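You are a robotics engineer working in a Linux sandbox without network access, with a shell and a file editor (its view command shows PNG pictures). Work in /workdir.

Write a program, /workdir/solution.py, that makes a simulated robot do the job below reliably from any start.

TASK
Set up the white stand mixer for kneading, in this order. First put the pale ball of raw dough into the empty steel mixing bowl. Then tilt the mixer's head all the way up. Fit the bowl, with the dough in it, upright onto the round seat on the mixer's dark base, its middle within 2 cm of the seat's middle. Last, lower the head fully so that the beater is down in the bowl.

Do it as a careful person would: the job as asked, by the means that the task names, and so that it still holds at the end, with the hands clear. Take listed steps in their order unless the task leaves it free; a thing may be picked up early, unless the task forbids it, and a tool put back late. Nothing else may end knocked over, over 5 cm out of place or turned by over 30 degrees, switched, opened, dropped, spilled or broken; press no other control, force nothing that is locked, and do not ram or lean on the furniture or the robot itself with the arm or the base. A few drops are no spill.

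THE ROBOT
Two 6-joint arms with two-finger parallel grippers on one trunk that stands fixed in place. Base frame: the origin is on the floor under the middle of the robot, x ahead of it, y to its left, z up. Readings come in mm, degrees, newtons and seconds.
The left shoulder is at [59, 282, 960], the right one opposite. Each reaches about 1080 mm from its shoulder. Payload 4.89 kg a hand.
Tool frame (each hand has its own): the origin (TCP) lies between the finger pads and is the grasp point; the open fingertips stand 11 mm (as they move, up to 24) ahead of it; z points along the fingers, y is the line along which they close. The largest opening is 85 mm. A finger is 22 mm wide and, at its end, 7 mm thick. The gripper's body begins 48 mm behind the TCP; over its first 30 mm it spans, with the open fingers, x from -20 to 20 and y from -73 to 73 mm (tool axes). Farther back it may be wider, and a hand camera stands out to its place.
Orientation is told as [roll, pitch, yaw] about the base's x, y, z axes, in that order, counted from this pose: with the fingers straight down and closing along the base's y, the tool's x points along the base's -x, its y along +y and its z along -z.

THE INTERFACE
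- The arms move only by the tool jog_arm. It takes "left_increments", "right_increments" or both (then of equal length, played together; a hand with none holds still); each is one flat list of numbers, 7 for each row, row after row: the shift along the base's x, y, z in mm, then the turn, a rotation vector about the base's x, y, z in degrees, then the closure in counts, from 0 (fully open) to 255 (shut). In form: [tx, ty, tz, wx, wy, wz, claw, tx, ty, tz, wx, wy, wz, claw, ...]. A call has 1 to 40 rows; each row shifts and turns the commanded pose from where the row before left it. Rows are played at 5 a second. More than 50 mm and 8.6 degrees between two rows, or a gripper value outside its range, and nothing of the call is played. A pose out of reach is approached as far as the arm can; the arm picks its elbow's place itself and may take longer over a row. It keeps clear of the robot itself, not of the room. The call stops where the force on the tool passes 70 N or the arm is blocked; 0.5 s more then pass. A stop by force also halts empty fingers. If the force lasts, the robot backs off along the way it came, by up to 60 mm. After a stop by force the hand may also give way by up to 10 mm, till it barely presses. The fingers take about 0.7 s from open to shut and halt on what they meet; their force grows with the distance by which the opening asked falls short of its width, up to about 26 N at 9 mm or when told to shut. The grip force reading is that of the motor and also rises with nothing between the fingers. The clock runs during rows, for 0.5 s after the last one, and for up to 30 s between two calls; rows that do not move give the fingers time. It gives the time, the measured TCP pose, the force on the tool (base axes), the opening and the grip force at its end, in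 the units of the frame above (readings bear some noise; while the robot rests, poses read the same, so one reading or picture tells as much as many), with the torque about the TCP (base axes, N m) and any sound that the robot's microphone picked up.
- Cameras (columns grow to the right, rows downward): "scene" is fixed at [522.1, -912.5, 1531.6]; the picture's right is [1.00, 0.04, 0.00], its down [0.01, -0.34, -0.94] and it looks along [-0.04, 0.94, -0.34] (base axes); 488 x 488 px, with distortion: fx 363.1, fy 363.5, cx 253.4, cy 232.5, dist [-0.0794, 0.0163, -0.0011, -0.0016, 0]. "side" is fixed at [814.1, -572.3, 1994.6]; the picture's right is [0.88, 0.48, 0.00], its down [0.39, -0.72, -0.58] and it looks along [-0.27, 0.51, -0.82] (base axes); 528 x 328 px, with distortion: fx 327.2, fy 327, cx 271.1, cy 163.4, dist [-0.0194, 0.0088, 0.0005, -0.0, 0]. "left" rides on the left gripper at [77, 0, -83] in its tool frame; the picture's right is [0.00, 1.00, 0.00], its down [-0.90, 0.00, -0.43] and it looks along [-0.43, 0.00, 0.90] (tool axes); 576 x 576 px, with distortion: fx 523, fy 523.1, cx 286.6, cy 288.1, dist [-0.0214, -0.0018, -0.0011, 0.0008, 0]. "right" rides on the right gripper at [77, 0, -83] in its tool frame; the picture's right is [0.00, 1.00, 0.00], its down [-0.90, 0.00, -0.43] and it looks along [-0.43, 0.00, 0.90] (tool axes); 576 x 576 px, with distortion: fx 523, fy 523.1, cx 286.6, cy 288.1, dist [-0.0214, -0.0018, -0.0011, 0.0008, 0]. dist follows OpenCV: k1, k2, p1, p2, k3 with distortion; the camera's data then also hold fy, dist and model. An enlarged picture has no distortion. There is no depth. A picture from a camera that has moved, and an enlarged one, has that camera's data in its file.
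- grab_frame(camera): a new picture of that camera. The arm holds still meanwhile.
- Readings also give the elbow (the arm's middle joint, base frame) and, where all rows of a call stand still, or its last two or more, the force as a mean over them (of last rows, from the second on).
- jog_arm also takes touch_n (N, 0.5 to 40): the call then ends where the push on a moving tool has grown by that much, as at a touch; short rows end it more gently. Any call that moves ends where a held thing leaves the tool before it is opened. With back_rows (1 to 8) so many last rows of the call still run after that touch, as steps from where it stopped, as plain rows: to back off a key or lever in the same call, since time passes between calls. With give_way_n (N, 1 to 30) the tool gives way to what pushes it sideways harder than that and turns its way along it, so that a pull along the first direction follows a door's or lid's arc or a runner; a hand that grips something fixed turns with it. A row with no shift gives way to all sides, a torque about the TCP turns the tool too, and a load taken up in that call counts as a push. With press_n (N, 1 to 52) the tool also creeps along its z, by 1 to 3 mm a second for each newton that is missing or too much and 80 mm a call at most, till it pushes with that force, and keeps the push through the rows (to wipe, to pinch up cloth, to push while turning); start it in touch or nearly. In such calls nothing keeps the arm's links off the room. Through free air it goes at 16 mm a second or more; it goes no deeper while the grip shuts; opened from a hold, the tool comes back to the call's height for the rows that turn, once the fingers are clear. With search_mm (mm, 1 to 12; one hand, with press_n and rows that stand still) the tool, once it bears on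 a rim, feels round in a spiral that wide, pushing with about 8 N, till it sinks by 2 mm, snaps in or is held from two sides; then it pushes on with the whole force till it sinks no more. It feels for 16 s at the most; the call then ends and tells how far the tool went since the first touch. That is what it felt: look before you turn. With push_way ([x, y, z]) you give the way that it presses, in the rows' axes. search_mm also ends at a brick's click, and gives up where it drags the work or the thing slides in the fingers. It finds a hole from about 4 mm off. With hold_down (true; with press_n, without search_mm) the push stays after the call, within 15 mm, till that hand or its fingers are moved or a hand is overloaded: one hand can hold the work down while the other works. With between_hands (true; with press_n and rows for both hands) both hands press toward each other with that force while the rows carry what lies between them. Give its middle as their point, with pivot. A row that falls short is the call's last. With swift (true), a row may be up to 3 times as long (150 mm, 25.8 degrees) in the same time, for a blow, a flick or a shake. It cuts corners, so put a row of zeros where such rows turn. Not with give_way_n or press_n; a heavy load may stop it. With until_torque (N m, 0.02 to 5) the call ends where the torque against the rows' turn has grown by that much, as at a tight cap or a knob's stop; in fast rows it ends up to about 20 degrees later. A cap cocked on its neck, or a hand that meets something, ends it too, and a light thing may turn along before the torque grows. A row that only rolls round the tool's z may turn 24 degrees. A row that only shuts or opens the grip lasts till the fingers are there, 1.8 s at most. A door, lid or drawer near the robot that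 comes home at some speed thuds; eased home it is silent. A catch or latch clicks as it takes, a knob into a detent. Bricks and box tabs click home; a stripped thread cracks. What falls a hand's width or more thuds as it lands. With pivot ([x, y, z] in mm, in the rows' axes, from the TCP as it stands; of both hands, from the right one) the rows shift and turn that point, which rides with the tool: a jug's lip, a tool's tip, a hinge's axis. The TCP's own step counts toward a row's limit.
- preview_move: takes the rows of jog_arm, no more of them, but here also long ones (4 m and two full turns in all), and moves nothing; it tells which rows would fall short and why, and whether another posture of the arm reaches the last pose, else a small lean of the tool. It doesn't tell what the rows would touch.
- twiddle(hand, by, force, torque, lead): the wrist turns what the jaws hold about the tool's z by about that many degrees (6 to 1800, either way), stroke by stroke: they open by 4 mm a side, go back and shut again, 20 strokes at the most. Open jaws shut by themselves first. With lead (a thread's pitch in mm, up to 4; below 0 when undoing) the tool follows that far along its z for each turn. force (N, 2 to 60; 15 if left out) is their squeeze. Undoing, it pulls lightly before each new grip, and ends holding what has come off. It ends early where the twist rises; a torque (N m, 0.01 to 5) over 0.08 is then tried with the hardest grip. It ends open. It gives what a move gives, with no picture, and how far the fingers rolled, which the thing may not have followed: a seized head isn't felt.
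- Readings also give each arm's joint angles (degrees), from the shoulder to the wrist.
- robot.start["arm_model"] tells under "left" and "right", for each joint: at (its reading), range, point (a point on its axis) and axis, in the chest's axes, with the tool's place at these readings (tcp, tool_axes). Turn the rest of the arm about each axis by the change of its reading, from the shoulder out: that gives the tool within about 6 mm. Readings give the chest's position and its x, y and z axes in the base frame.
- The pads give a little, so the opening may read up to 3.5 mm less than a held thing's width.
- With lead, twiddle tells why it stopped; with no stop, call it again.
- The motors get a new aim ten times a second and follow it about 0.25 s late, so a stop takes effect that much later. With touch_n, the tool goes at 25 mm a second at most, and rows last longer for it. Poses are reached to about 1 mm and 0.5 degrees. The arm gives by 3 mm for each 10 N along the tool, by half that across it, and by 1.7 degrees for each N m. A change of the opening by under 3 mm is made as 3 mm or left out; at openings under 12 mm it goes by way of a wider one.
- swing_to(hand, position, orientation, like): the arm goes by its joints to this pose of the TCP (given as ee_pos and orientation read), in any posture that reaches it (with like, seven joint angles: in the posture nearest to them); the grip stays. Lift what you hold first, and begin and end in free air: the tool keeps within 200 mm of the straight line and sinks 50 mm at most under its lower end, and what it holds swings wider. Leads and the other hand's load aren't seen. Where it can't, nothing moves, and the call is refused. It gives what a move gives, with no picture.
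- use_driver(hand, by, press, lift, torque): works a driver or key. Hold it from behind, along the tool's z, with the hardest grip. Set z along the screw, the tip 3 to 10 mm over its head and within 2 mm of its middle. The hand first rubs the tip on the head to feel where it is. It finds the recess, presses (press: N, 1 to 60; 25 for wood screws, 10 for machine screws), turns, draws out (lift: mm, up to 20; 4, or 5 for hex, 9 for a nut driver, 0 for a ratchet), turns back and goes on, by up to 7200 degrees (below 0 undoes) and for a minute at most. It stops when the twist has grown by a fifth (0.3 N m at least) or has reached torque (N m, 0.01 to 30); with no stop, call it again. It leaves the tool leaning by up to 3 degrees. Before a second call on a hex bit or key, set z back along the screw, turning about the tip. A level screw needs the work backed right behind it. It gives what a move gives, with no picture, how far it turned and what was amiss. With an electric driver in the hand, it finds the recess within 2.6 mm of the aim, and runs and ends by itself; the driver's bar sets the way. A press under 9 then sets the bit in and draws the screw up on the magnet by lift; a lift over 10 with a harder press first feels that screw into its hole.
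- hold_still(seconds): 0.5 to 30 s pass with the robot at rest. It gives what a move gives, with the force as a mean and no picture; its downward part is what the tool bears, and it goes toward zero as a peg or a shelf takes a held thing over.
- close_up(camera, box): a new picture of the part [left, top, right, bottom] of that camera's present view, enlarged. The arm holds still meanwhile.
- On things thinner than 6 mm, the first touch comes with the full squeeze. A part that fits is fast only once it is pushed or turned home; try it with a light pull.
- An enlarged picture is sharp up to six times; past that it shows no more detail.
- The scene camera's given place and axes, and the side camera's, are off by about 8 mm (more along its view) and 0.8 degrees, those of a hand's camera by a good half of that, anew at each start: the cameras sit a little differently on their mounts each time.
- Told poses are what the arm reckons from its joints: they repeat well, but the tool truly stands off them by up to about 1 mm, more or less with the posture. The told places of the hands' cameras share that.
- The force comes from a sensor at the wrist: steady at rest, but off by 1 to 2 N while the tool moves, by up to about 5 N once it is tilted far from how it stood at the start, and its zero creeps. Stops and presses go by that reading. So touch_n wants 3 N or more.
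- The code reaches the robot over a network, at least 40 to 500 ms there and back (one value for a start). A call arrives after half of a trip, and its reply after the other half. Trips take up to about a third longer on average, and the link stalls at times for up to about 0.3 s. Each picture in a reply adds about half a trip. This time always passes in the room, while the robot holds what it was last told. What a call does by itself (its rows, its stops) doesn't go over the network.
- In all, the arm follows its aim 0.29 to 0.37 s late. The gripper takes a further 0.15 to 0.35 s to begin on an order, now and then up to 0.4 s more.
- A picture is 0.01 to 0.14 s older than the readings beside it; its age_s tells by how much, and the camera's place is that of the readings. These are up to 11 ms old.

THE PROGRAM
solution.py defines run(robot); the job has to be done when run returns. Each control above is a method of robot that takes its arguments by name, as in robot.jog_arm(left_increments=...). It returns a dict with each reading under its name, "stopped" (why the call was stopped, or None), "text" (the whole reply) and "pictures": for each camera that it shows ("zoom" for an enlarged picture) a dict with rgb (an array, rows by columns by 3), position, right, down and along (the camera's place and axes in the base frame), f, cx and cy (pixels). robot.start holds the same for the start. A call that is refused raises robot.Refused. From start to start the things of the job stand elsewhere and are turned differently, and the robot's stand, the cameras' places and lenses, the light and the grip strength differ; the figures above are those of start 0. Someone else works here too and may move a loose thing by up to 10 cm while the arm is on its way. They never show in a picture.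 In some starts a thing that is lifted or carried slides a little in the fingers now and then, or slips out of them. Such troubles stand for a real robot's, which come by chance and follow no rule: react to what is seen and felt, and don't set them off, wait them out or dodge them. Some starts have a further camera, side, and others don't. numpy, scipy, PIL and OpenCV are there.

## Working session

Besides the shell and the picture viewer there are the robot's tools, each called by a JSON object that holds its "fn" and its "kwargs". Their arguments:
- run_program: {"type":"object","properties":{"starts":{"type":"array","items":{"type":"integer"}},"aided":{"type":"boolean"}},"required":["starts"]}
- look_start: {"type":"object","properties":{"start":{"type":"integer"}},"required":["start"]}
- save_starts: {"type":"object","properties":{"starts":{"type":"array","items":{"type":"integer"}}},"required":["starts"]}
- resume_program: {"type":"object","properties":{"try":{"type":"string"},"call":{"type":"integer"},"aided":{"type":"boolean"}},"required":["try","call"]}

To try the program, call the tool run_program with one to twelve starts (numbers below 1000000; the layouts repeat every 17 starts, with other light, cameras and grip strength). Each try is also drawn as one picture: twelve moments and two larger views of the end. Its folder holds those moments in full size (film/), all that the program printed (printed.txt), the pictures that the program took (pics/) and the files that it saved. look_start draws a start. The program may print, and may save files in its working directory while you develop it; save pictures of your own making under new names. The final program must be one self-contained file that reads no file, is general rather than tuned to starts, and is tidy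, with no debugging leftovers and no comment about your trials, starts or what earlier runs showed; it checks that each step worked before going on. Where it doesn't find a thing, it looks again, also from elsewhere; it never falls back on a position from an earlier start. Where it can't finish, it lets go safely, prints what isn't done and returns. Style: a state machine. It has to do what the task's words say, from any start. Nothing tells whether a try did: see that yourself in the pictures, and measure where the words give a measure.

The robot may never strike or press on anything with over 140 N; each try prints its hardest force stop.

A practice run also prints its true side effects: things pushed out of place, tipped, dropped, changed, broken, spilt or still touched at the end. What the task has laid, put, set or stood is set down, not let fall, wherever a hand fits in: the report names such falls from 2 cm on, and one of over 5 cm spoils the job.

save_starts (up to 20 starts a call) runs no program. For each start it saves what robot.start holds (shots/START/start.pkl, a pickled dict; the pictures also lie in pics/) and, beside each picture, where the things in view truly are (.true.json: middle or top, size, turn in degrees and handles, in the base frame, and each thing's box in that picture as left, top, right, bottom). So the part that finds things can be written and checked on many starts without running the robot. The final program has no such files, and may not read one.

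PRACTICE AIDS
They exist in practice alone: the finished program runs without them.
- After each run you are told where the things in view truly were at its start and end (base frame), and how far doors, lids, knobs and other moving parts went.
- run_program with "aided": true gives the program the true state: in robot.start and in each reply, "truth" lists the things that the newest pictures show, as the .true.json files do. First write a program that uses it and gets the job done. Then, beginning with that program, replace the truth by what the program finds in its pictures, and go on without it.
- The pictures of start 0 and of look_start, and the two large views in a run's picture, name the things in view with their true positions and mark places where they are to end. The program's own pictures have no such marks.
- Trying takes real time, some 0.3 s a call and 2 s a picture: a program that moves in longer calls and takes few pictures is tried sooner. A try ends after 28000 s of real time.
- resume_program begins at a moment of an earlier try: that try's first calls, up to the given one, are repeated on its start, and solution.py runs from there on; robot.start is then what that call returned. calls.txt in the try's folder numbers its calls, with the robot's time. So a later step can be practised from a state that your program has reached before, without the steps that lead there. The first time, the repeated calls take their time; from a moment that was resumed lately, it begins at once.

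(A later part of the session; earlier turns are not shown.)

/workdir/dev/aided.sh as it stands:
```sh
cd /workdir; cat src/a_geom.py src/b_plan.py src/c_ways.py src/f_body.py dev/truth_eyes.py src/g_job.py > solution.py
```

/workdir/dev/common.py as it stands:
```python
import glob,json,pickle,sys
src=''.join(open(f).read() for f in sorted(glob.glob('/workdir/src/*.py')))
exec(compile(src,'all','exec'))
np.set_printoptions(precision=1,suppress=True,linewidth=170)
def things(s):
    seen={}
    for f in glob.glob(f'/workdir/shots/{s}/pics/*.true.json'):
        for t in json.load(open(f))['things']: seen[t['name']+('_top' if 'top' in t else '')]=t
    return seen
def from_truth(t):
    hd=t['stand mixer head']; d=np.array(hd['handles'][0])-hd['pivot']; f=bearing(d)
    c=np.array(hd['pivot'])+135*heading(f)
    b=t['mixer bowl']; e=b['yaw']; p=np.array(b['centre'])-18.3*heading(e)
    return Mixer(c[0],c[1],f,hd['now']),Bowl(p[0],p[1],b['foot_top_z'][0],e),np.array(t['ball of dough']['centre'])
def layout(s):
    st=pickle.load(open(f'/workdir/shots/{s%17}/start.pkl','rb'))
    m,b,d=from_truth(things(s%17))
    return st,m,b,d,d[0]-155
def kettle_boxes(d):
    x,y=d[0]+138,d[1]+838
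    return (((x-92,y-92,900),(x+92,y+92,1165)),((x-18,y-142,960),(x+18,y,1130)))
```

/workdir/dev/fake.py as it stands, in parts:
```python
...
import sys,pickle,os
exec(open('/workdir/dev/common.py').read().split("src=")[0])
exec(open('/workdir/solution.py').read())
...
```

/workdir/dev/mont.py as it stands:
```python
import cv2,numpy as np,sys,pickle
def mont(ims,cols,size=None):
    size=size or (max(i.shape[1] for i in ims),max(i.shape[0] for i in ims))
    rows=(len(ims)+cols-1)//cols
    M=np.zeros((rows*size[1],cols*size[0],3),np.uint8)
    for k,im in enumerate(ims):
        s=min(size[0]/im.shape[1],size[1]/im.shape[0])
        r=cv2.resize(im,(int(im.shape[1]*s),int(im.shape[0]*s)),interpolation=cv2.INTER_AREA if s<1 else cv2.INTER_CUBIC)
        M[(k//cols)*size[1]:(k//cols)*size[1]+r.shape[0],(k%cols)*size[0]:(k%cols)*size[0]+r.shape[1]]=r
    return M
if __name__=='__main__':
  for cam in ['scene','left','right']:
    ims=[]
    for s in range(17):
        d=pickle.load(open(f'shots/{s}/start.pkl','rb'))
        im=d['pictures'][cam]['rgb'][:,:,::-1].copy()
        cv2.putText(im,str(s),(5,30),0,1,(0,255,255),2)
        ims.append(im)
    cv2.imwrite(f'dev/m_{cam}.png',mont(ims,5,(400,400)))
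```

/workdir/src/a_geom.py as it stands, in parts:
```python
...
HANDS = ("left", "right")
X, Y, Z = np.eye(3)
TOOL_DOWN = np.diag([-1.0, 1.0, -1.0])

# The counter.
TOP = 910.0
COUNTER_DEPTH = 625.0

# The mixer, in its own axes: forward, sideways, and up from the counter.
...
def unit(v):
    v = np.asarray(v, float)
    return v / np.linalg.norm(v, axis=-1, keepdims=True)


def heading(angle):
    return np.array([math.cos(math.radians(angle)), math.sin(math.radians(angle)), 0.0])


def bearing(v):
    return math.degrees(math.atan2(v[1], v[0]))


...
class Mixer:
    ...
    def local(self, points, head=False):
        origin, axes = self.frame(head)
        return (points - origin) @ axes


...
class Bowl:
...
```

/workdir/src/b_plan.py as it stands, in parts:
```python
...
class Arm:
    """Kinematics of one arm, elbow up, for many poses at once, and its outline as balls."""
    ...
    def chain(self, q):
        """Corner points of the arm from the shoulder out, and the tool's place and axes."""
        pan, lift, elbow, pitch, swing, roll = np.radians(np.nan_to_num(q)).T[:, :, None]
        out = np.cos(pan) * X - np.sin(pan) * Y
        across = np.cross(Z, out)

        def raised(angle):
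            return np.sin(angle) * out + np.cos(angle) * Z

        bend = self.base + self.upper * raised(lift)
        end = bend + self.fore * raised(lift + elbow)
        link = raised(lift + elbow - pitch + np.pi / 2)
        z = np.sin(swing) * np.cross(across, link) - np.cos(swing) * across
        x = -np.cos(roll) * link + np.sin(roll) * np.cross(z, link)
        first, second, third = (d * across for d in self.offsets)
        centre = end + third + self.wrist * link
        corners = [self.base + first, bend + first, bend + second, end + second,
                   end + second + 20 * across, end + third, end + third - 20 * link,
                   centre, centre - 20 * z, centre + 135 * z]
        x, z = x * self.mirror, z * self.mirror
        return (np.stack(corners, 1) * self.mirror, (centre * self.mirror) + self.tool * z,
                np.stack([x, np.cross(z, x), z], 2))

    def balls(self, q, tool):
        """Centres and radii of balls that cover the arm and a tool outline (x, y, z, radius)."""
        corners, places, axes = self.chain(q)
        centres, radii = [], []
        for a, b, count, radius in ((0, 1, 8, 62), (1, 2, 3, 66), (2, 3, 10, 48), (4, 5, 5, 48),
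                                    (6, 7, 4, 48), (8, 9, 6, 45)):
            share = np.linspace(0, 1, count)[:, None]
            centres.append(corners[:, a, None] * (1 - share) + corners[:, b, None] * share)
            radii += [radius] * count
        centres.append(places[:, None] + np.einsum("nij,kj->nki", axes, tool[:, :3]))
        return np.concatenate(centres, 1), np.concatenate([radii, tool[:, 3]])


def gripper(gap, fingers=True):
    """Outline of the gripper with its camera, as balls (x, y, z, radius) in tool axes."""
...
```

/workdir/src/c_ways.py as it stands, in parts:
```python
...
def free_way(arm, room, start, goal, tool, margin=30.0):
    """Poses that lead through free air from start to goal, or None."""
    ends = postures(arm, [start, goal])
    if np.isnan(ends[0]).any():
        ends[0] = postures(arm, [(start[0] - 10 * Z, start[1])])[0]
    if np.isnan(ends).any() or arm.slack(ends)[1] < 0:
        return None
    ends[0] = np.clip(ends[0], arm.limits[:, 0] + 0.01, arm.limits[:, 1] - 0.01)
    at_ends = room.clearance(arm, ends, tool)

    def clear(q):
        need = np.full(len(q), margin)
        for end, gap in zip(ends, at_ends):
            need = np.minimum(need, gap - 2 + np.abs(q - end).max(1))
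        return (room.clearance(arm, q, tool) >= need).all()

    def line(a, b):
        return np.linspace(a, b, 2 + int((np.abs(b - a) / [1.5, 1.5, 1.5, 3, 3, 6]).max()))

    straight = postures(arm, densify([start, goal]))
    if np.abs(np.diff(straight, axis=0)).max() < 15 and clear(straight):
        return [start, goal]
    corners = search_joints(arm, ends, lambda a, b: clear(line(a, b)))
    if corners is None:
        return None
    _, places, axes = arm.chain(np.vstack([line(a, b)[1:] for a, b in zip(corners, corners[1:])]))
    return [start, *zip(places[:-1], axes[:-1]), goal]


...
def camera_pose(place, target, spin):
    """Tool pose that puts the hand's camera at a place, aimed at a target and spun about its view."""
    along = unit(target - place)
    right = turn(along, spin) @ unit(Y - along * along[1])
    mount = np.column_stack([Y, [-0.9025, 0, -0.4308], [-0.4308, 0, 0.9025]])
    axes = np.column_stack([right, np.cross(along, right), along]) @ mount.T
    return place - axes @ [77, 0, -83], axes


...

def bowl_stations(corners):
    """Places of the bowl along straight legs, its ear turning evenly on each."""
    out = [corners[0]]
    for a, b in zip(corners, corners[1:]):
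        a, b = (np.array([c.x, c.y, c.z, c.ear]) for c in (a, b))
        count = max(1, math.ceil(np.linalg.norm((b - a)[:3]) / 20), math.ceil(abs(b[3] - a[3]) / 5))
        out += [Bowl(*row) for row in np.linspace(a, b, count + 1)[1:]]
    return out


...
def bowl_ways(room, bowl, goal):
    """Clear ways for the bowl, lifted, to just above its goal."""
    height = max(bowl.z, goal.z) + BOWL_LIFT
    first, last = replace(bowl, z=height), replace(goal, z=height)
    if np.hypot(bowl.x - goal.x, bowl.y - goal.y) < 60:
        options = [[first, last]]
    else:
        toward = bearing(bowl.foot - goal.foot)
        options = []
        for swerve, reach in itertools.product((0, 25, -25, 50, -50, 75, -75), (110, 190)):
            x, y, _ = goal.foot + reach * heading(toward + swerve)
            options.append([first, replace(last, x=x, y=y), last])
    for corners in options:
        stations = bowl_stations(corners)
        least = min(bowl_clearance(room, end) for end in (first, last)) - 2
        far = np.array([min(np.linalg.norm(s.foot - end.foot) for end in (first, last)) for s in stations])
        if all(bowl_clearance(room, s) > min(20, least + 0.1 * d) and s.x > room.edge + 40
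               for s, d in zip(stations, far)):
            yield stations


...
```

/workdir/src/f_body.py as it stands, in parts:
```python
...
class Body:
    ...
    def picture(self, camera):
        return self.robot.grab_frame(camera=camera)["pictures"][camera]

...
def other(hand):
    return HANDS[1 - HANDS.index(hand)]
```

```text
  File "solution.py", line 1101, in run
    state = getattr(job, state)()
  File "solution.py", line 919, in put_dough
    self.room = replace(self.room, bowl=self.eyes.find_bowl([self.eyes.shoot(other(hand))], self.room))
                                                             ~~~~~~~~~~~~~~~^^^^^^^^^^^^^
  File "solution.py", line 743, in shoot
    rep=s.body.robot.grab_frame(camera=hand); s.take(rep); s.n+=1
                                              ~~~~~~^^^^^
  File "solution.py", line 741, in take
    if o and k in('ball of dough','mixer bowl','stand mixer','kettle') and np.linalg.norm(np.array(o['centre'])-t['centre'])>12: note('   moved',k,o['centre'],t['centre'],t.get('yaw'),t.get('tilt'),'shot',s.n+1,rep['time'])
                                                                                                                                                                                                                   ~~~^^^^^^^^
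KeyError: 'time'

start 147: the program crashed; ended at 43 s after 21 calls; force stops 0; side effects: dough is still touched; picture: runs/008_start147/film.png
truly, at the start (base frame, mm): ball of dough middle [680.0, -350.0, 929.0]; mixer bowl top [661.0, 234.0, 916.0], turned 0.0 degrees; stand mixer head middle [751.0, -57.0, 1196.0], turned to -0.0 degrees (shut 0.0, open 50.0); mixer bowl middle [679.0, 234.0, 985.0], turned 0.0 degrees; stand mixer middle [741.0, -60.0, 1022.0], turned -75.0 degrees; stand mixer beater middle [674.0, -79.0, 1041.0], turned to 0.0 degrees (shut 0.0, open 180.0); stand mixer speed dial middle [842.0, -108.0, 1198.0], turned to 0.0 degrees (shut 0.0, open 120.0); kettle switch middle [721.0, 433.0, 948.0], turned to 0.0 degrees (shut 0.0, open 14.0); kettle lid middle [819.0, 485.0, 1125.0], turned to -0.0 degrees (shut 0.0, open 82.0); kettle middle [818.0, 457.0, 1024.0], turned -90.0 degrees
truly, at the end (base frame, mm): ball of dough middle [670.0, 235.0, 1112.0]; stand mixer head middle [751.0, -57.0, 1196.0], turned to -0.0 degrees (shut 0.0, open 50.0); mixer bowl middle [679.0, 234.0, 985.0], turned 0.0 degrees; stand mixer middle [741.0, -60.0, 1022.0], turned -75.0 degrees; kettle switch middle [721.0, 433.0, 948.0], turned to 0.0 degrees (shut 0.0, open 14.0); kettle lid middle [819.0, 485.0, 1125.0], turned to -0.0 degrees (shut 0.0, open 82.0); kettle middle [818.0, 457.0, 1024.0], turned -90.0 degrees; stand mixer beater middle [674.0, -79.0, 1041.0], turned to 0.0 degrees (shut 0.0, open 180.0); kettle base middle [818.0, 488.0, 921.0], turned -90.0 degrees; stand mixer speed dial middle [842.0, -108.0, 1198.0], turned to 0.0 degrees (shut 0.0, open 120.0); top oven counter drawer middle [774.0,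 399.0, 787.0], slid to 0.0 (shut 0.0, open 475.0)
truly, parts that move: stand mixer head turns from 0 (shut) to 50 (open) degrees: -0 at the start, -0 to -0 on the way, -0 at the end; stand mixer beater turns from 0 (shut) to 180 (open) degrees: 0 at the start, 0 to 0 on the way, 0 at the end; stand mixer speed dial turns from 0 (shut) to 120 (open) degrees: 0 at the start, 0 to 0 on the way, 0 at the end; kettle switch turns from 0 (shut) to 14 (open) degrees: 0 at the start, 0 to 0 on the way, 0 at the end; kettle lid turns from 0 (shut) to 82 (open) degrees: -0 at the start, -0 to -0 on the way, -0 at the end; top oven counter drawer slides from 0 (shut) to 475 (open) mm: 0 at the start, 0 to 0 on the way, 0 at the end
Traceback (most recent call last):
  File "solution.py", line 1101, in run
    state = getattr(job, state)()
  File "solution.py", line 919, in put_dough
    self.room = replace(self.room, bowl=self.eyes.find_bowl([self.eyes.shoot(other(hand))], self.room))
                                                             ~~~~~~~~~~~~~~~^^^^^^^^^^^^^
  File "solution.py", line 743, in shoot
    rep=s.body.robot.grab_frame(camera=hand); s.take(rep); s.n+=1
                                              ~~~~~~^^^^^
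  File "solution.py", line 741, in take
    if o and k in('ball of dough','mixer bowl','stand mixer','kettle') and np.linalg.norm(np.array(o['centre'])-t['centre'])>12: note('   moved',k,o['centre'],t['centre'],t.get('yaw'),t.get('tilt'),'shot',s.n+1,rep['time'])
                                                                                                                                                                                                                   ~~~^^^^^^^^
KeyError: 'time'

start 165: the program crashed; ended at 46 s after 20 calls; force stops 0; side effects: dough is still touched; picture: runs/008_start165/film.png
truly, at the start (base frame, mm): ball of dough middle [730.0, -400.0, 929.0]; mixer bowl top [729.0, 161.0, 916.0], turned 0.0 degrees; stand mixer head middle [993.0, -97.0, 1196.0], turned to -0.0 degrees (shut 0.0, open 50.0); mixer bowl middle [747.0, 161.0, 985.0], turned 0.0 degrees; stand mixer middle [982.0, -97.0, 1022.0], turned -93.0 degrees; kettle switch middle [771.0, 383.0, 948.0], turned to 0.0 degrees (shut 0.0, open 14.0); kettle lid middle [869.0, 435.0, 1125.0], turned to -0.0 degrees (shut 0.0, open 82.0); kettle middle [868.0, 407.0, 1024.0], turned -90.0 degrees
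truly, at the end (base frame, mm): ball of dough middle [733.0, 165.0, 1111.0]; mixer bowl top [729.0, 161.0, 916.0], turned 0.0 degrees; stand mixer head middle [993.0, -97.0, 1196.0], turned to -0.0 degrees (shut 0.0, open 50.0); mixer bowl middle [747.0, 161.0, 985.0], turned 0.0 degrees; stand mixer middle [982.0, -97.0, 1022.0], turned -93.0 degrees; kettle switch middle [771.0, 383.0, 948.0], turned to 0.0 degrees (shut 0.0, open 14.0); kettle lid middle [869.0, 435.0, 1125.0], turned to -0.0 degrees (shut 0.0, open 82.0); kettle middle [868.0, 407.0, 1024.0], turned -90.0 degrees; stand mixer beater middle [912.0, -94.0, 1041.0], turned to 0.0 degrees (shut 0.0, open 180.0); kettle base middle [868.0, 438.0, 921.0], turned -90.0 degrees; top oven counter drawer middle [824.0, 349.0, 787.0], slid to 0.0 (shut 0.0, open 475.0)
truly, parts that move: stand mixer head turns from 0 (shut) to 50 (open) degrees: -0 at the start, -0 to -0 on the way, -0 at the end; kettle switch turns from 0 (shut) to 14 (open) degrees: 0 at the start, 0 to 0 on the way, 0 at the end; kettle lid turns from 0 (shut) to 82 (open) degrees: -0 at the start, -0 to -0 on the way, -0 at the end; stand mixer beater turns from 0 (shut) to 180 (open) degrees: 0 at the start, 0 to 0 on the way, 0 at the end; stand mixer speed dial turns from 0 (shut) to 120 (open) degrees: 0 at the start, 0 to 0 on the way, 0 at the end; top oven counter drawer slides from 0 (shut) to 475 (open) mm: 0 at the start, 0 to 0 on the way, 0 at the end
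Traceback (most recent call last):
  File "solution.py", line 1101, in run
    state = getattr(job, state)()
  File "solution.py", line 919, in put_dough
    self.room = replace(self.room, bowl=self.eyes.find_bowl([self.eyes.shoot(other(hand))], self.room))
                                                             ~~~~~~~~~~~~~~~^^^^^^^^^^^^^
  File "solution.py", line 743, in shoot
    rep=s.body.robot.grab_frame(camera=hand); s.take(rep); s.n+=1
                                              ~~~~~~^^^^^
  File "solution.py", line 741, in take
    if o and k in('ball of dough','mixer bowl','stand mixer','kettle') and np.linalg.norm(np.array(o['centre'])-t['centre'])>12: note('   moved',k,o['centre'],t['centre'],t.get('yaw'),t.get('tilt'),'shot',s.n+1,rep['time'])
                                                                                                                                                                                                                   ~~~^^^^^^^^
KeyError: 'time'

start 183: the program crashed; ended at 47 s after 20 calls; force stops 0; side effects: dough is still touched; picture: runs/008_start183/film.png
truly, at the start (base frame, mm): ball of dough middle [680.0, -450.0, 929.0]; stand mixer head middle [925.0, -266.0, 1196.0], turned to -0.0 degrees (shut 0.0, open 50.0); mixer bowl middle [722.0, 111.0, 985.0], turned 0.0 degrees; stand mixer middle [923.0, -277.0, 1022.0], turned -11.0 degrees; kettle lid middle [819.0, 385.0, 1125.0], turned to -0.0 degrees (shut 0.0, open 82.0); kettle switch middle [721.0, 333.0, 948.0], turned to 0.0 degrees (shut 0.0, open 14.0); kettle middle [818.0, 357.0, 1024.0], turned -90.0 degrees; kettle base middle [818.0, 388.0, 921.0], turned -90.0 degrees
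truly, at the end (base frame, mm): ball of dough middle [705.0, 116.0, 1110.0]; stand mixer head middle [925.0, -266.0, 1196.0], turned to -0.0 degrees (shut 0.0, open 50.0); mixer bowl middle [722.0, 111.0, 985.0], turned 0.0 degrees; stand mixer middle [923.0, -277.0, 1022.0], turned -11.0 degrees; kettle switch middle [721.0, 333.0, 948.0], turned to 0.0 degrees (shut 0.0, open 14.0); kettle lid middle [819.0, 385.0, 1125.0], turned to -0.0 degrees (shut 0.0, open 82.0); kettle middle [818.0, 357.0, 1024.0], turned -90.0 degrees; kettle base middle [818.0, 388.0, 921.0], turned -90.0 degrees; top oven counter drawer middle [774.0, 299.0, 787.0], slid to 0.0 (shut 0.0, open 475.0); kettle base cord middle [1054.0, 261.0, 934.0]; kettle base plug middle [1138.0, 170.0, 1080.0], turned -90.0 degrees; stand mixer speed dial middle [1011.0, -208.0, 1198.0], turned to 0.0 degrees (shut 0.0, open 120.0)
truly, parts that move: stand mixer head turns from 0 (shut) to 50 (open) degrees: -0 at the start, -0 to -0 on the way, -0 at the end; kettle lid turns from 0 (shut) to 82 (open) degrees: -0 at the start, -0 to -0 on the way, -0 at the end; kettle switch turns from 0 (shut) to 14 (open) degrees: 0 at the start, 0 to 0 on the way, 0 at the end; stand mixer beater turns from 0 (shut) to 180 (open) degrees: 0 at the start, 0 to 0 on the way, 0 at the end; stand mixer speed dial turns from 0 (shut) to 120 (open) degrees: 0 at the start, 0 to 0 on the way, 0 at the end; top oven counter drawer slides from 0 (shut) to 475 (open) mm: 0 at the start, 0 to 0 on the way, 0 at the end
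Traceback (most recent call last):
  File "solution.py", line 1101, in run
    state = getattr(job, state)()
  File "solution.py", line 919, in put_dough
    self.room = replace(self.room, bowl=self.eyes.find_bowl([self.eyes.shoot(other(hand))], self.room))
                                                             ~~~~~~~~~~~~~~~^^^^^^^^^^^^^
  File "solution.py", line 743, in shoot
    rep=s.body.robot.grab_frame(camera=hand); s.take(rep); s.n+=1
                                              ~~~~~~^^^^^
  File "solution.py", line 741, in take
    if o and k in('ball of dough','mixer bowl','stand mixer','kettle') and np.linalg.norm(np.array(o['centre'])-t['centre'])>12: note('   moved',k,o['centre'],t['centre'],t.get('yaw'),t.get('tilt'),'shot',s.n+1,rep['time'])
                                                                                                                                                                                                                   ~~~^^^^^^^^
KeyError: 'time'

start 201: the program crashed; ended at 61 s after 24 calls; force stops 0; side effects: mixer bowl is still touched; picture: runs/008_start201/film.png
truly, at the start (base frame, mm): ball of dough middle [680.0, -350.0, 929.0]; mixer bowl top [633.0, 223.0, 916.0], turned 0.0 degrees; stand mixer head middle [694.0, -62.0, 1196.0], turned to -0.0 degrees (shut 0.0, open 50.0); mixer bowl middle [651.0, 223.0, 985.0], turned 0.0 degrees; stand mixer middle [683.0, -62.0, 1022.0], turned -90.0 degrees; stand mixer speed dial middle [768.0, -134.0, 1198.0], turned to 0.0 degrees (shut 0.0, open 120.0); stand mixer beater middle [613.0, -62.0, 1041.0], turned to 0.0 degrees (shut 0.0, open 180.0); kettle lid middle [819.0, 485.0, 1125.0], turned to -0.0 degrees (shut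 0.0, open 82.0); kettle switch middle [721.0, 433.0, 948.0], turned to 0.0 degrees (shut 0.0, open 14.0); kettle middle [818.0, 457.0, 1024.0], turned -90.0 degrees
truly, at the end (base frame, mm): ball of dough middle [680.0, -350.0, 929.0]; mixer bowl top [638.0, 219.0, 944.0], turned 4.0 degrees; stand mixer head middle [694.0, -62.0, 1196.0], turned to -0.0 degrees (shut 0.0, open 50.0); mixer bowl middle [657.0, 222.0, 1012.0], turned 4.0 degrees; stand mixer middle [683.0, -62.0, 1022.0], turned -90.0 degrees; kettle switch middle [721.0, 433.0, 948.0], turned to 0.0 degrees (shut 0.0, open 14.0); kettle middle [818.0, 457.0, 1024.0], turned -90.0 degrees; kettle lid middle [819.0, 485.0, 1125.0], turned to -0.0 degrees (shut 0.0, open 82.0); kettle base middle [818.0, 488.0, 921.0], turned -90.0 degrees; top oven counter drawer middle [774.0, 399.0, 787.0], slid to 0.0 (shut 0.0, open 475.0); stand mixer beater middle [613.0, -62.0, 1041.0], turned to 0.0 degrees (shut 0.0, open 180.0); kettle base cord middle [1054.0, 361.0, 934.0]; second oven counter drawer middle [774.0, 399.0, 641.0], slid to 0.0 (shut 0.0, open 475.0); kettle base plug middle [1138.0, 270.0, 1080.0], turned -90.0 degrees
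truly, parts that move: stand mixer head turns from 0 (shut) to 50 (open) degrees: -0 at the start, -0 to -0 on the way, -0 at the end; stand mixer speed dial turns from 0 (shut) to 120 (open) degrees: 0 at the start, 0 to 0 on the way, 0 at the end; stand mixer beater turns from 0 (shut) to 180 (open) degrees: 0 at the start, 0 to 0 on the way, 0 at the end; kettle lid turns from 0 (shut) to 82 (open) degrees: -0 at the start, -0 to -0 on the way, -0 at the end; kettle switch turns from 0 (shut) to 14 (open) degrees: 0 at the start, 0 to 0 on the way, 0 at the end; top oven counter drawer slides from 0 (shut) to 475 (open) mm: 0 at the start, 0 to 0 on the way, 0 at the end; second oven counter drawer slides from 0 (shut) to 475 (open) mm: 0 at the start, 0 to 0 on the way, 0 at the end
Traceback (most recent call last):
  File "solution.py", line 1101, in run
    state = getattr(job, state)()
  File "solution.py", line 898, in make_room
    self.carry_bowl(*plan)
    ~~~~~~~~~~~~~~~^^^^^^^
  File "solution.py", line 1071, in carry_bowl
    self.eyes.shoot(other(hand))
    ~~~~~~~~~~~~~~~^^^^^^^^^^^^^
  File "solution.py", line 743, in shoot
    rep=s.body.robot.grab_frame(camera=hand); s.take(rep); s.n+=1
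                                              ~~~~~~^^^^^
  File "solution.py", line 741, in take
    if o and k in('ball of dough','mixer bowl','stand mixer','kettle') and np.linalg.norm(np.array(o['centre'])-t['centre'])>12: note('   moved',k,o['centre'],t['centre'],t.get('yaw'),t.get('tilt'),'shot',s.n+1,rep['time'])
                                                                                                                                                                                                                   ~~~^^^^^^^^
KeyError: 'time'

start 220: the program crashed; ended at 54 s after 24 calls; force stops 0; side effects: mixer bowl is still touched; picture: runs/008_start220/film.png
truly, at the start (base frame, mm): ball of dough middle [680.0, -400.0, 929.0]; stand mixer head middle [781.0, -105.0, 1196.0], turned to -0.0 degrees (shut 0.0, open 50.0); mixer bowl middle [773.0, 153.0, 985.0], turned 0.0 degrees; stand mixer middle [770.0, -104.0, 1022.0], turned -94.0 degrees; kettle lid middle [819.0, 435.0, 1125.0], turned to -0.0 degrees (shut 0.0, open 82.0); kettle switch middle [721.0, 383.0, 948.0], turned to 0.0 degrees (shut 0.0, open 14.0); kettle middle [818.0, 407.0, 1024.0], turned -90.0 degrees
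truly, at the end (base frame, mm): ball of dough middle [680.0, -400.0, 929.0]; mixer bowl top [751.0, 150.0, 944.0], turned -4.0 degrees; stand mixer head middle [781.0, -105.0, 1196.0], turned to -0.0 degrees (shut 0.0, open 50.0); mixer bowl middle [768.0, 150.0, 1013.0], turned -4.0 degrees; stand mixer middle [770.0, -104.0, 1022.0], turned -94.0 degrees; kettle switch middle [721.0, 383.0, 948.0], turned to 0.0 degrees (shut 0.0, open 14.0); kettle middle [818.0, 407.0, 1024.0], turned -90.0 degrees; kettle lid middle [819.0, 435.0, 1125.0], turned to -0.0 degrees (shut 0.0, open 82.0); kettle base middle [818.0, 438.0, 921.0], turned -90.0 degrees; top oven counter drawer middle [774.0, 349.0, 787.0], slid to 0.0 (shut 0.0, open 475.0); stand mixer beater middle [700.0, -99.0, 1041.0], turned to 0.0 degrees (shut 0.0, open 180.0); kettle base cord middle [1054.0, 311.0, 934.0]; kettle base plug middle [1138.0, 220.0, 1080.0], turned -90.0 degrees; second oven counter drawer middle [774.0, 349.0, 641.0], slid to 0.0 (shut 0.0, open 475.0)
truly, parts that move: stand mixer head turns from 0 (shut) to 50 (open) degrees: -0 at the start, -0 to -0 on the way, -0 at the end; kettle lid turns from 0 (shut) to 82 (open) degrees: -0 at the start, -0 to -0 on the way, -0 at the end; kettle switch turns from 0 (shut) to 14 (open) degrees: 0 at the start, 0 to 0 on the way, 0 at the end; stand mixer beater turns from 0 (shut) to 180 (open) degrees: 0 at the start, 0 to 0 on the way, 0 at the end; stand mixer speed dial turns from 0 (shut) to 120 (open) degrees: 0 at the start, 0 to 0 on the way, 0 at the end; top oven counter drawer slides from 0 (shut) to 475 (open) mm: 0 at the start, 0 to 0 on the way, 0 at the end; second oven counter drawer slides from 0 (shut) to 475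 (open) mm: 0 at the start, 0 to 0 on the way, 0 at the end
Traceback (most recent call last):
  File "solution.py", line 1101, in run
    state = getattr(job, state)()
  File "solution.py", line 898, in make_room
    self.carry_bowl(*plan)
    ~~~~~~~~~~~~~~~^^^^^^^
  File "solution.py", line 1071, in carry_bowl
    self.eyes.shoot(other(hand))
    ~~~~~~~~~~~~~~~^^^^^^^^^^^^^
  File "solution.py", line 743, in shoot
    rep=s.body.robot.grab_frame(camera=hand); s.take(rep); s.n+=1
                                              ~~~~~~^^^^^
  File "solution.py", line 741, in take
    if o and k in('ball of dough','mixer bowl','stand mixer','kettle') and np.linalg.norm(np.array(o['centre'])-t['centre'])>12: note('   moved',k,o['centre'],t['centre'],t.get('yaw'),t.get('tilt'),'shot',s.n+1,rep['time'])
                                                                                                                                                                                                                   ~~~^^^^^^^^
KeyError: 'time'
```

```bash
cd /workdir; sed -i "s/,rep\['time'\])/,s.body.readings['time'])/" dev/truth_eyes.py; sh dev/aided.sh
cat > dev/vm.py <<'E'
"montage of saved views: vm.py OUT COLS SIZE run:n,n ..."
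import sys,pickle,cv2,numpy as np
sys.path.insert(0,'/workdir/dev')
from mont import mont
out,cols,sz=sys.argv[1],int(sys.argv[2]),int(sys.argv[3]); ims=[]
for a in sys.argv[4:]:
    r,ns=a.split(':')
    for n in ns.split(','):
        im=pickle.load(open(f'/workdir/runs/{r}/v{int(n):02d}.pkl','rb'))['rgb'][:,:,::-1].copy()
        cv2.putText(im,f'{r}:{n}',(5,24),0,0.8,(0,255,255),2); ims.append(im)
cv2.imwrite(out,mont(ims,cols,(sz,sz)))
E
python dev/vm.py dev/v.png 4 380 008_start19:1,2,3,4 008_start109:1,2,3,4 008_start183:1,2,3,4 008_start220:1,2,3,4
```

```text
(no output)
```

View /workdir/dev/v.png

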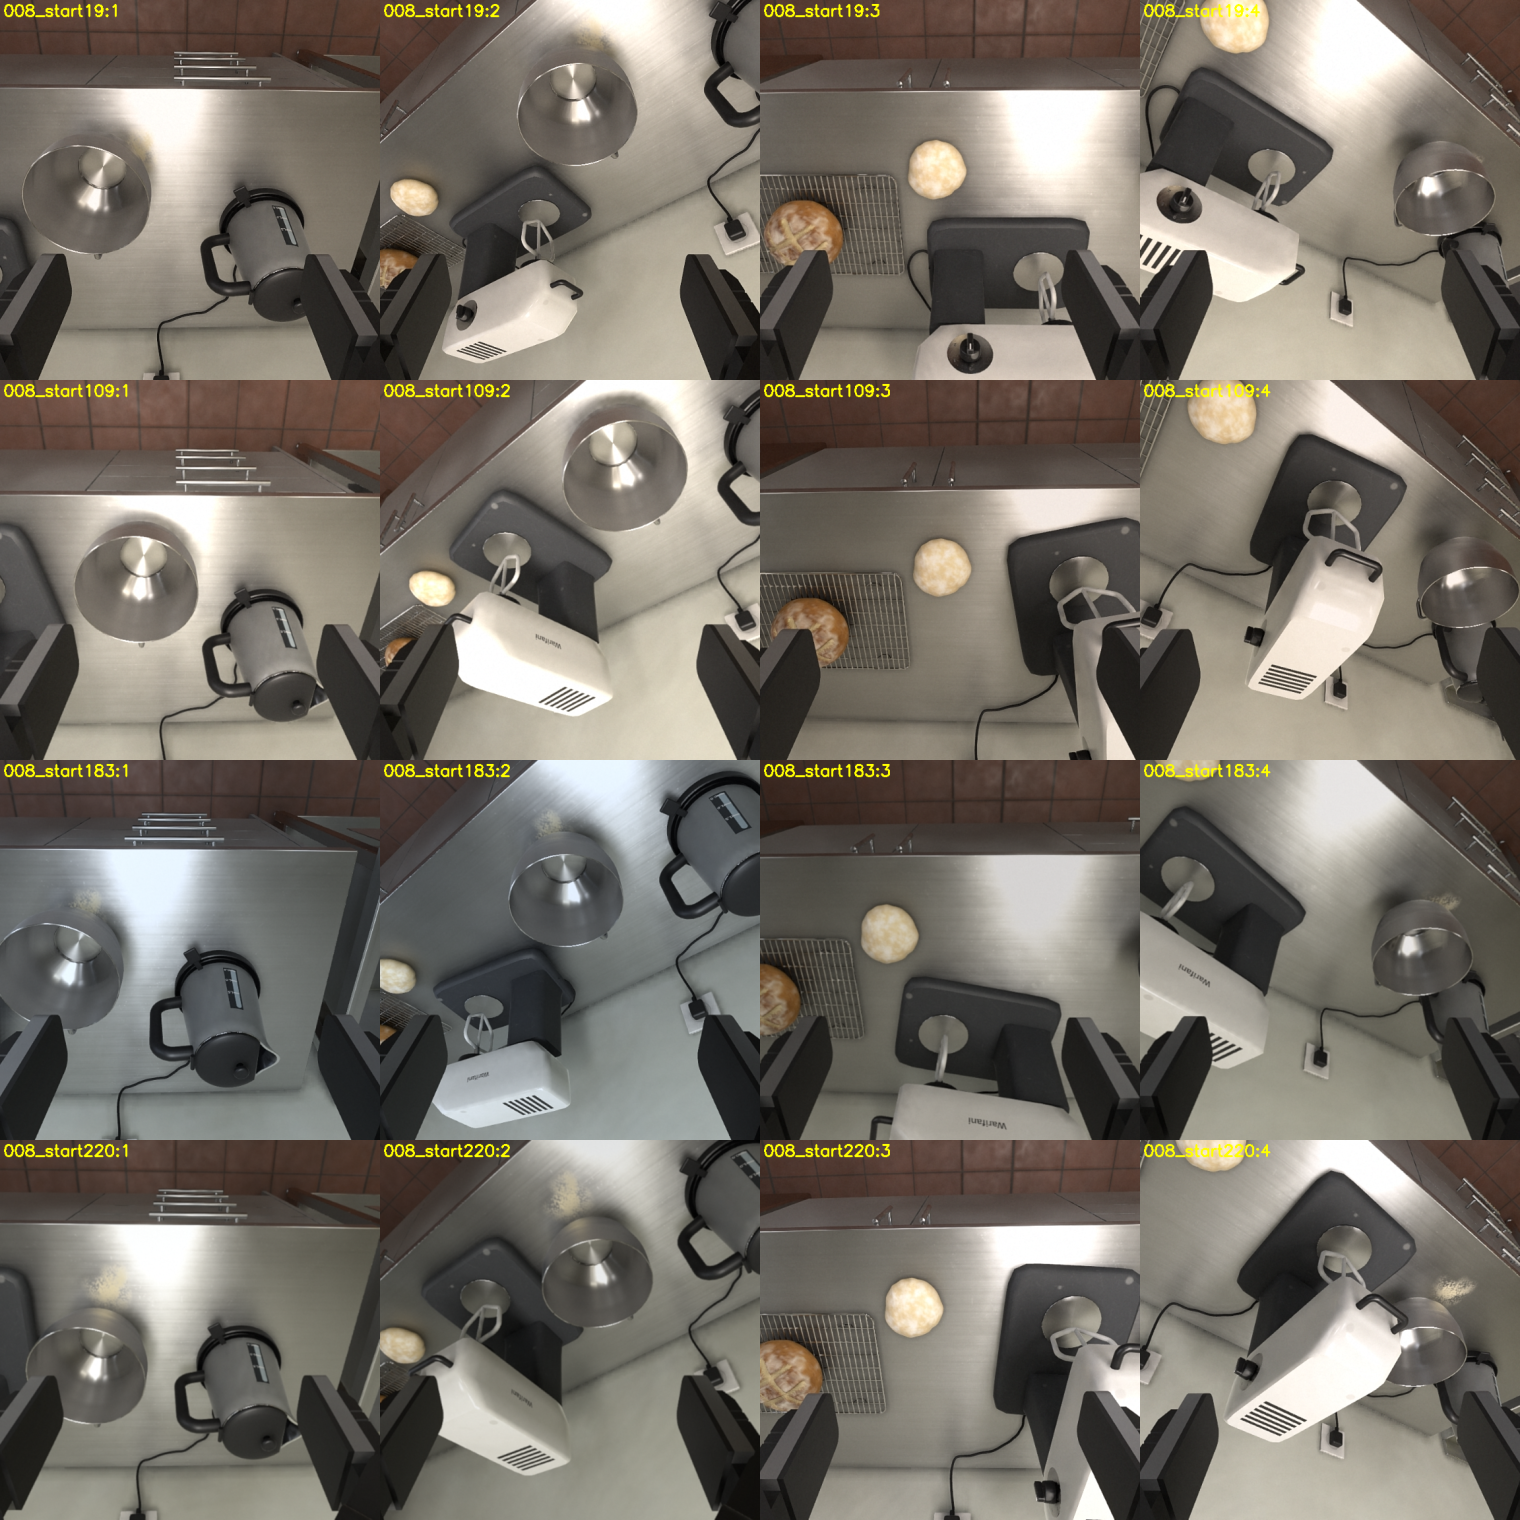

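```bash
cd /workdir; python dev/vm.py dev/v.png 3 520 007_start1:9,11,12,13,14,16,20,21,23
```

```text
(no output)
```

View /workdir/dev/v.png

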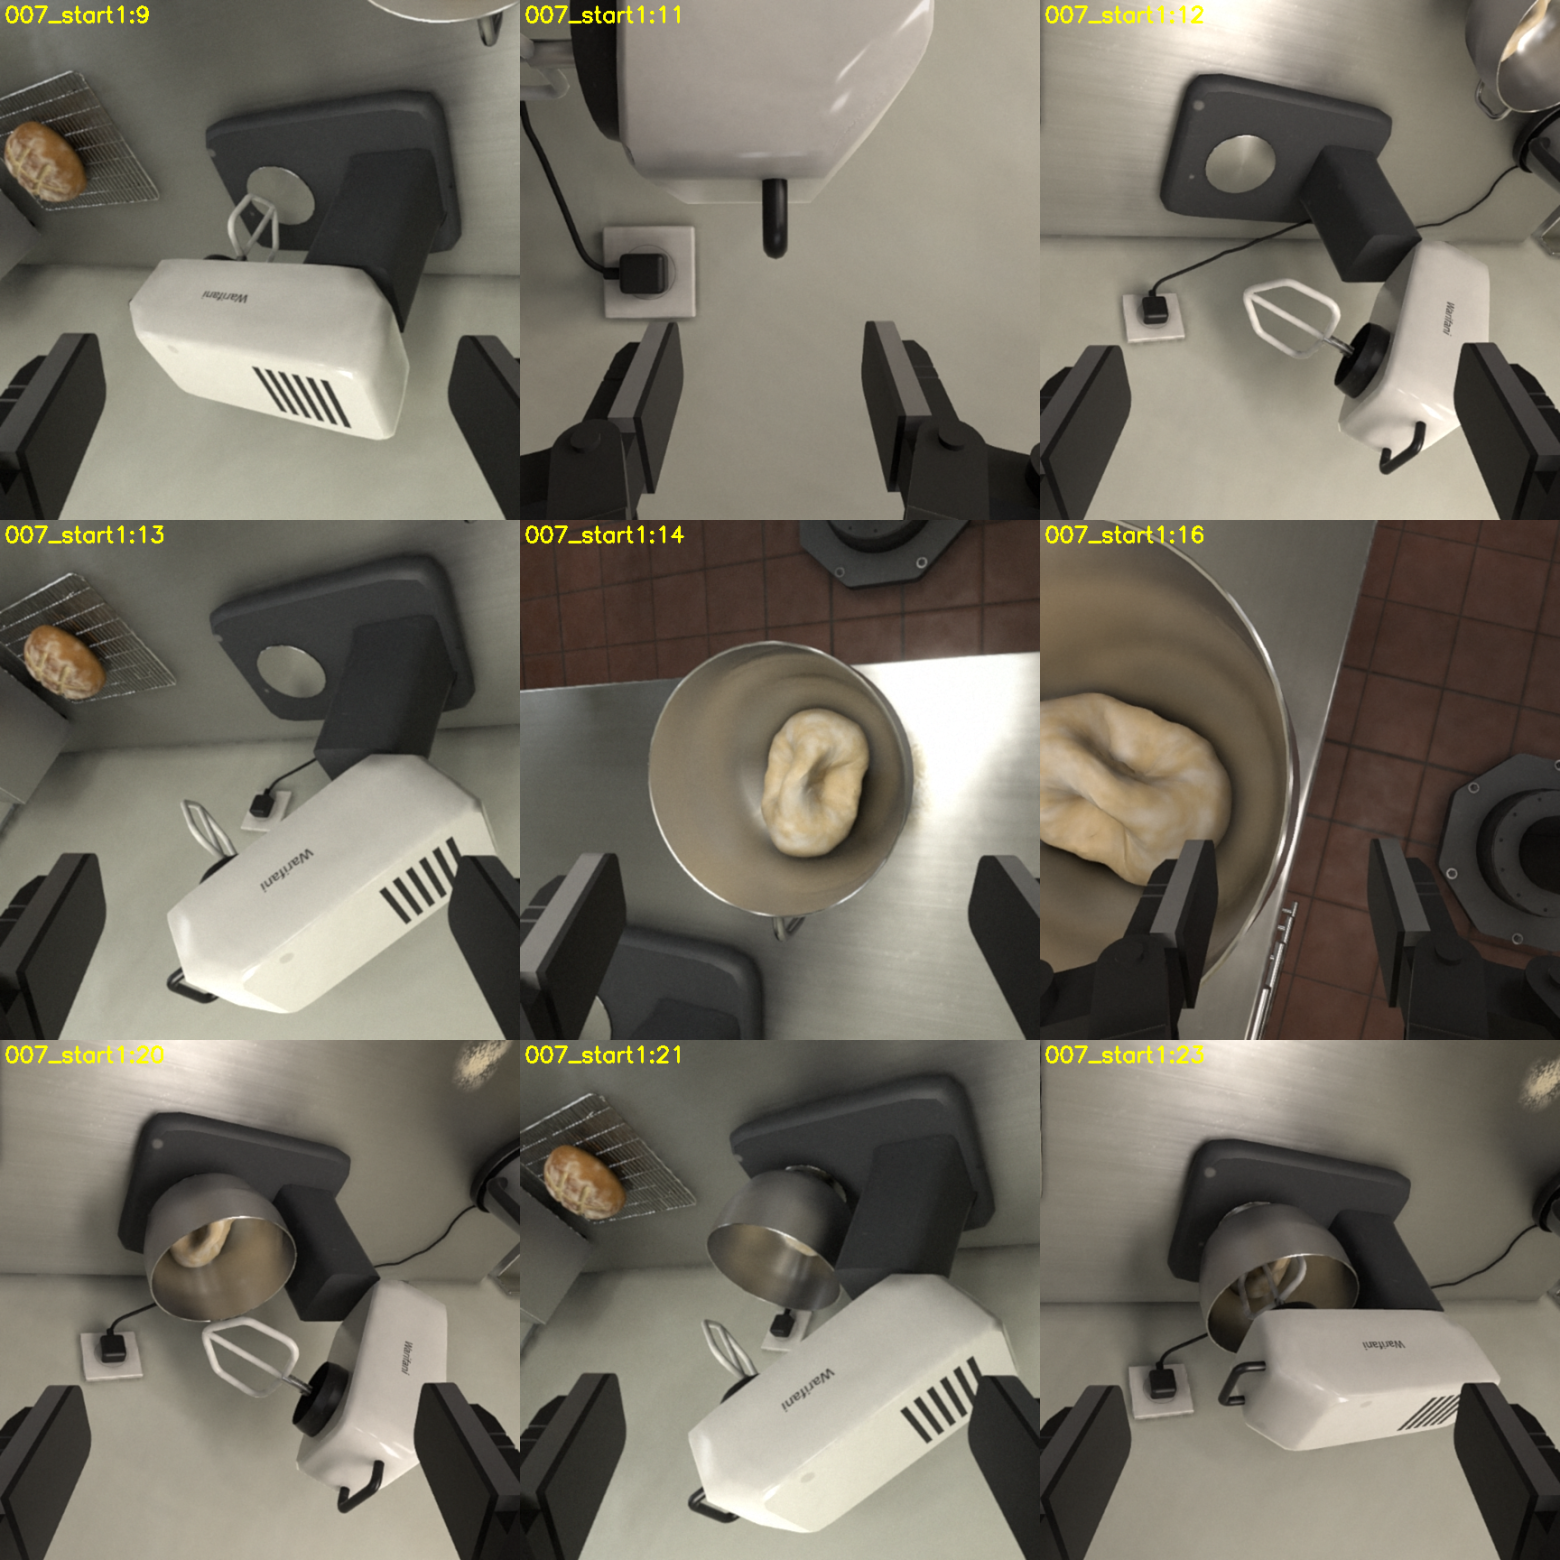

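```bash
cd /workdir; cat > src/d_view.py <<'E'


# ---------------------------------------------------------------- pictures

def corners(*spans):
    return np.array(list(itertools.product(*spans)), float)


class View:
    """A picture of a hand's camera, freed of distortion, with the robot's own parts masked out.

    The mount is the camera's shift and turn against its told place, in its own axes.
    """

    def __init__(self, picture, hand, gap, other_arm, mount):
        self.hand, self.mount = hand, mount
        self.focal = np.array([picture["f"], picture["fy"]])
        self.centre = np.array([picture["cx"], picture["cy"]])
        self.told_place = np.array(picture["position"], float)
        self.told_axes = np.array([picture["right"], picture["down"], picture["along"]], float)
        lens = np.array([[self.focal[0], 0, self.centre[0]], [0, self.focal[1], self.centre[1]], [0, 0, 1]])
        rgb = cv2.undistort(np.ascontiguousarray(picture["rgb"]), lens, np.array(picture["dist"], float))
        rgb = cv2.GaussianBlur(rgb.astype(np.float32), (0, 0), 0.9)
        self.colour = np.log(rgb + 10)
        self.light = np.log(rgb.mean(2) + 20)
        self.free = self.unhidden(gap, other_arm)

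    @property
    def place(self):
        return self.told_place + self.mount[:3] @ self.told_axes

    @property
    def axes(self):
        return Rotation.from_rotvec(self.mount[3:], degrees=True).as_matrix().T @ self.told_axes

    def pixels(self, points):
        seen = (points - self.place) @ self.axes.T
        return self.centre + self.focal * seen[..., :2] / np.maximum(seen[..., 2:], 1.0)

    def rays(self, pixels):
        flat = (pixels - self.centre) / self.focal
        return np.concatenate([flat, np.ones_like(flat[..., :1])], -1) @ self.axes

    def at_height(self, pixels, z):
        rays = self.rays(pixels)
        return self.place + rays * (z - self.place[2]) / np.minimum(rays[..., 2:], -1e-3)

    def unhidden(self, gap, other_arm):
        free = np.zeros(self.light.shape, np.float32)
        free[6:-6, 6:-6] = 1
        for side in (-1, 1):
            tip = 27 - 13 * gap / 85
            for part in (corners((-13, 13), (gap / 2 - 3, gap / 2 + 11), (-30, tip)),
                         corners((-21, 21), (gap / 2 + 3, gap / 2 + 24), (-40, tip - 30)),
                         corners((-21, 21), (10, 75), (-60, tip - 52))):
                seen = (part * [1, side, 1] - CAMERA_PLACE) @ CAMERA_AXES
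                outline = cv2.convexHull((self.centre + self.focal * seen[:, :2] / seen[:, 2:]).astype(np.int32))
                cv2.fillConvexPoly(free, outline, 0)
        for centre, radius in zip(*other_arm):
            depth = (centre - self.place) @ self.axes[2]
            if depth > 1.5 * radius:
                spread = np.linalg.norm(centre - self.place) / depth
                cv2.circle(free, [int(c) for c in self.pixels(centre)], int(self.focal[0] * spread * (radius + 6) / depth),
                           0, -1)
        return free

    def read(self, image, pixels):
        """An image's values at pixels, given as rows of points; zero outside of it."""
        return cv2.remap(image, np.clip(pixels, -99, 9999).astype(np.float32), None, cv2.INTER_LINEAR)
E
python - <<'E'
s=open('/workdir/src/a_geom.py').read()
s=s.replace("""TOOL_DOWN = np.diag([-1.0, 1.0, -1.0])
""","""TOOL_DOWN = np.diag([-1.0, 1.0, -1.0])

# A hand's camera in the tool's axes: its place, and its right, down and viewing directions as columns.
CAMERA_PLACE = np.array([77.0, 0.0, -83.0])
CAMERA_AXES = np.column_stack([Y, [-0.9025, 0, -0.4308], [-0.4308, 0, 0.9025]])
""")
open('/workdir/src/a_geom.py','w').write(s)
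s=open('/workdir/src/c_ways.py').read()
s=s.replace("""    mount = np.column_stack([Y, [-0.9025, 0, -0.4308], [-0.4308, 0, 0.9025]])
    axes = np.column_stack([right, np.cross(along, right), along]) @ mount.T
    return place - axes @ [77, 0, -83], axes""","""    axes = np.column_stack([right, np.cross(along, right), along]) @ CAMERA_AXES.T
    return place - axes @ CAMERA_PLACE, axes""")
s=s.replace("corners = search_joints","stops = search_joints").replace("if corners is None:","if stops is None:").replace("for a, b in zip(corners, corners[1:])]))\n    return [start","for a, b in zip(stops, stops[1:])]))\n    return [start")
s=s.replace("def bowl_stations(corners):","def bowl_stations(stops):").replace("    out = [corners[0]]\n    for a, b in zip(corners, corners[1:]):","    out = [stops[0]]\n    for a, b in zip(stops, stops[1:]):").replace("for corners in options:\n        stations = bowl_stations(corners)","for stops in options:\n        stations = bowl_stations(stops)")
open('/workdir/src/c_ways.py','w').write(s)
s=open('/workdir/src/b_plan.py').read()
s=s.replace("corners = [self.base","points = [self.base").replace("np.stack(corners, 1)","np.stack(points, 1)").replace("corners, places, axes = self.chain(q)","points, places, axes = self.chain(q)").replace("corners[:, a, None] * (1 - share) + corners[:, b, None]","points[:, a, None] * (1 - share) + points[:, b, None]")
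open('/workdir/src/b_plan.py','w').write(s)
E
cat > dev/data.py <<'E'
exec(open('/workdir/dev/common.py').read())
import os
_st=pickle.load(open('/workdir/shots/0/start.pkl','rb')); ARMS={h:Arm(_st,h) for h in HANDS}
def true_state(t):
    hd=t['stand mixer head']; d=np.array(hd['handles'][0])-hd['pivot']; f=bearing(d)
    c=np.array(hd['pivot'])+135*heading(f); m=Mixer(c[0],c[1],f,hd['now'])
    b=t['mixer bowl']; p=np.array(b['centre']); e=bearing(np.array(b['handles'][0])-p); p=p-18.3*heading(e)
    return m,Bowl(p[0],p[1],p[2]-75,e),np.array(t['ball of dough']['centre'])
def load(f,mounts=None):
    p=pickle.load(open(f,'rb')); r=p['readings']; h=p['hand']; o=other(h)
    c,rad=ARMS[o].balls(np.delete(r[o+'_joint angles'],2)[None],gripper(r[o+'_finger_gap']))
    v=View(p,h,r[h+'_finger_gap'],(c[0],rad),mounts[h] if mounts else np.zeros(6))
    v.p=p; v.name=f.split('/')[-2]+':'+str(p['n']); v.by=p['by']; v.m,v.b,v.d=true_state(p['truth'])
    return v
def run_views(run,mounts=None):
    mounts=mounts or {h:np.zeros(6) for h in HANDS}
    return [load(f,mounts) for f in sorted(glob.glob(f'/workdir/runs/{run}/v*.pkl'))]
RUNS=[os.path.basename(d) for d in sorted(glob.glob('/workdir/runs/*')) if os.path.exists(d+'/v01.pkl') and '/006_' not in d]
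def show(v):
    im=np.clip(np.exp(v.colour)-10,0,255).astype(np.uint8)[:,:,::-1].copy()
    return im
sys.path.insert(0,'/workdir/dev')
from mont import mont
E
cat > dev/t5.py <<'E'
exec(open('/workdir/dev/data.py').read())
S=0.8
def grid(a0,a1,b0,b1): return np.meshgrid(np.arange(a0,a1,S),np.arange(b0,b1,S))
U,V=grid(-200,200,-150,150); U2,W2=grid(-200,200,380,80) if 0 else np.meshgrid(np.arange(-200,200,S),np.arange(380,80,-S))
V3,W3=np.meshgrid(np.arange(-200,200,S),np.arange(380,80,-S))
planes={'base38':(np.stack([U,V,0*U+38],-1),False,Z),'headtop':(np.stack([U,V,0*U+344],-1),True,Z),
 'side+':(np.stack([U2,0*U2+65,W2],-1),True,Y),'side-':(np.stack([U2,0*U2-65,W2],-1),True,-Y),'mid':(np.stack([U2,0*U2,W2],-1),True,None),'front':(np.stack([0*V3+137,V3,W3],-1),True,X)}
acc={k:[0,0] for k in planes}
for r in RUNS:
  for v in run_views(r):
    for k,(P,head,n) in planes.items():
        d=unit(v.m.local(v.place,head)-P.mean((0,1)))
        if n is not None and d@n<0.45: continue
        if n is None and abs(d[1])<0.8: continue
        px=v.pixels(v.m.place(P,head)); w=v.read(v.free,px)
        acc[k][0]=acc[k][0]+v.read(np.exp(v.light)-20,px)*w; acc[k][1]=acc[k][1]+w
ims=[]
for k,(a,w) in acc.items():
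    im=cv2.cvtColor(np.clip(255*(a/(w+1e-3)/230)**0.7,0,255).astype(np.uint8),cv2.COLOR_GRAY2BGR)
    for x in range(-200,200,50): cv2.line(im,(int((x+200)/S),0),(int((x+200)/S),8),(0,0,255)); cv2.putText(im,str(x),(int((x+200)/S),20),0,.4,(0,0,255))
    for y in range(0,300,50): cv2.line(im,(0,int(y/S)),(8,int(y/S)),(0,0,255)); cv2.putText(im,str(y-150 if k in('base38','headtop') else 380-y),(10,int(y/S)+4),0,.4,(0,0,255))
    cv2.putText(im,k,(400,365),0,.6,(0,255,255)); ims.append(im)
cv2.imwrite('/workdir/dev/v.png',np.vstack([np.hstack(ims[:3]),np.hstack(ims[3:])]))
E
time python dev/t5.py
```

```text
real	0m12.436s
user	0m9.831s
sys	0m1.483s
```

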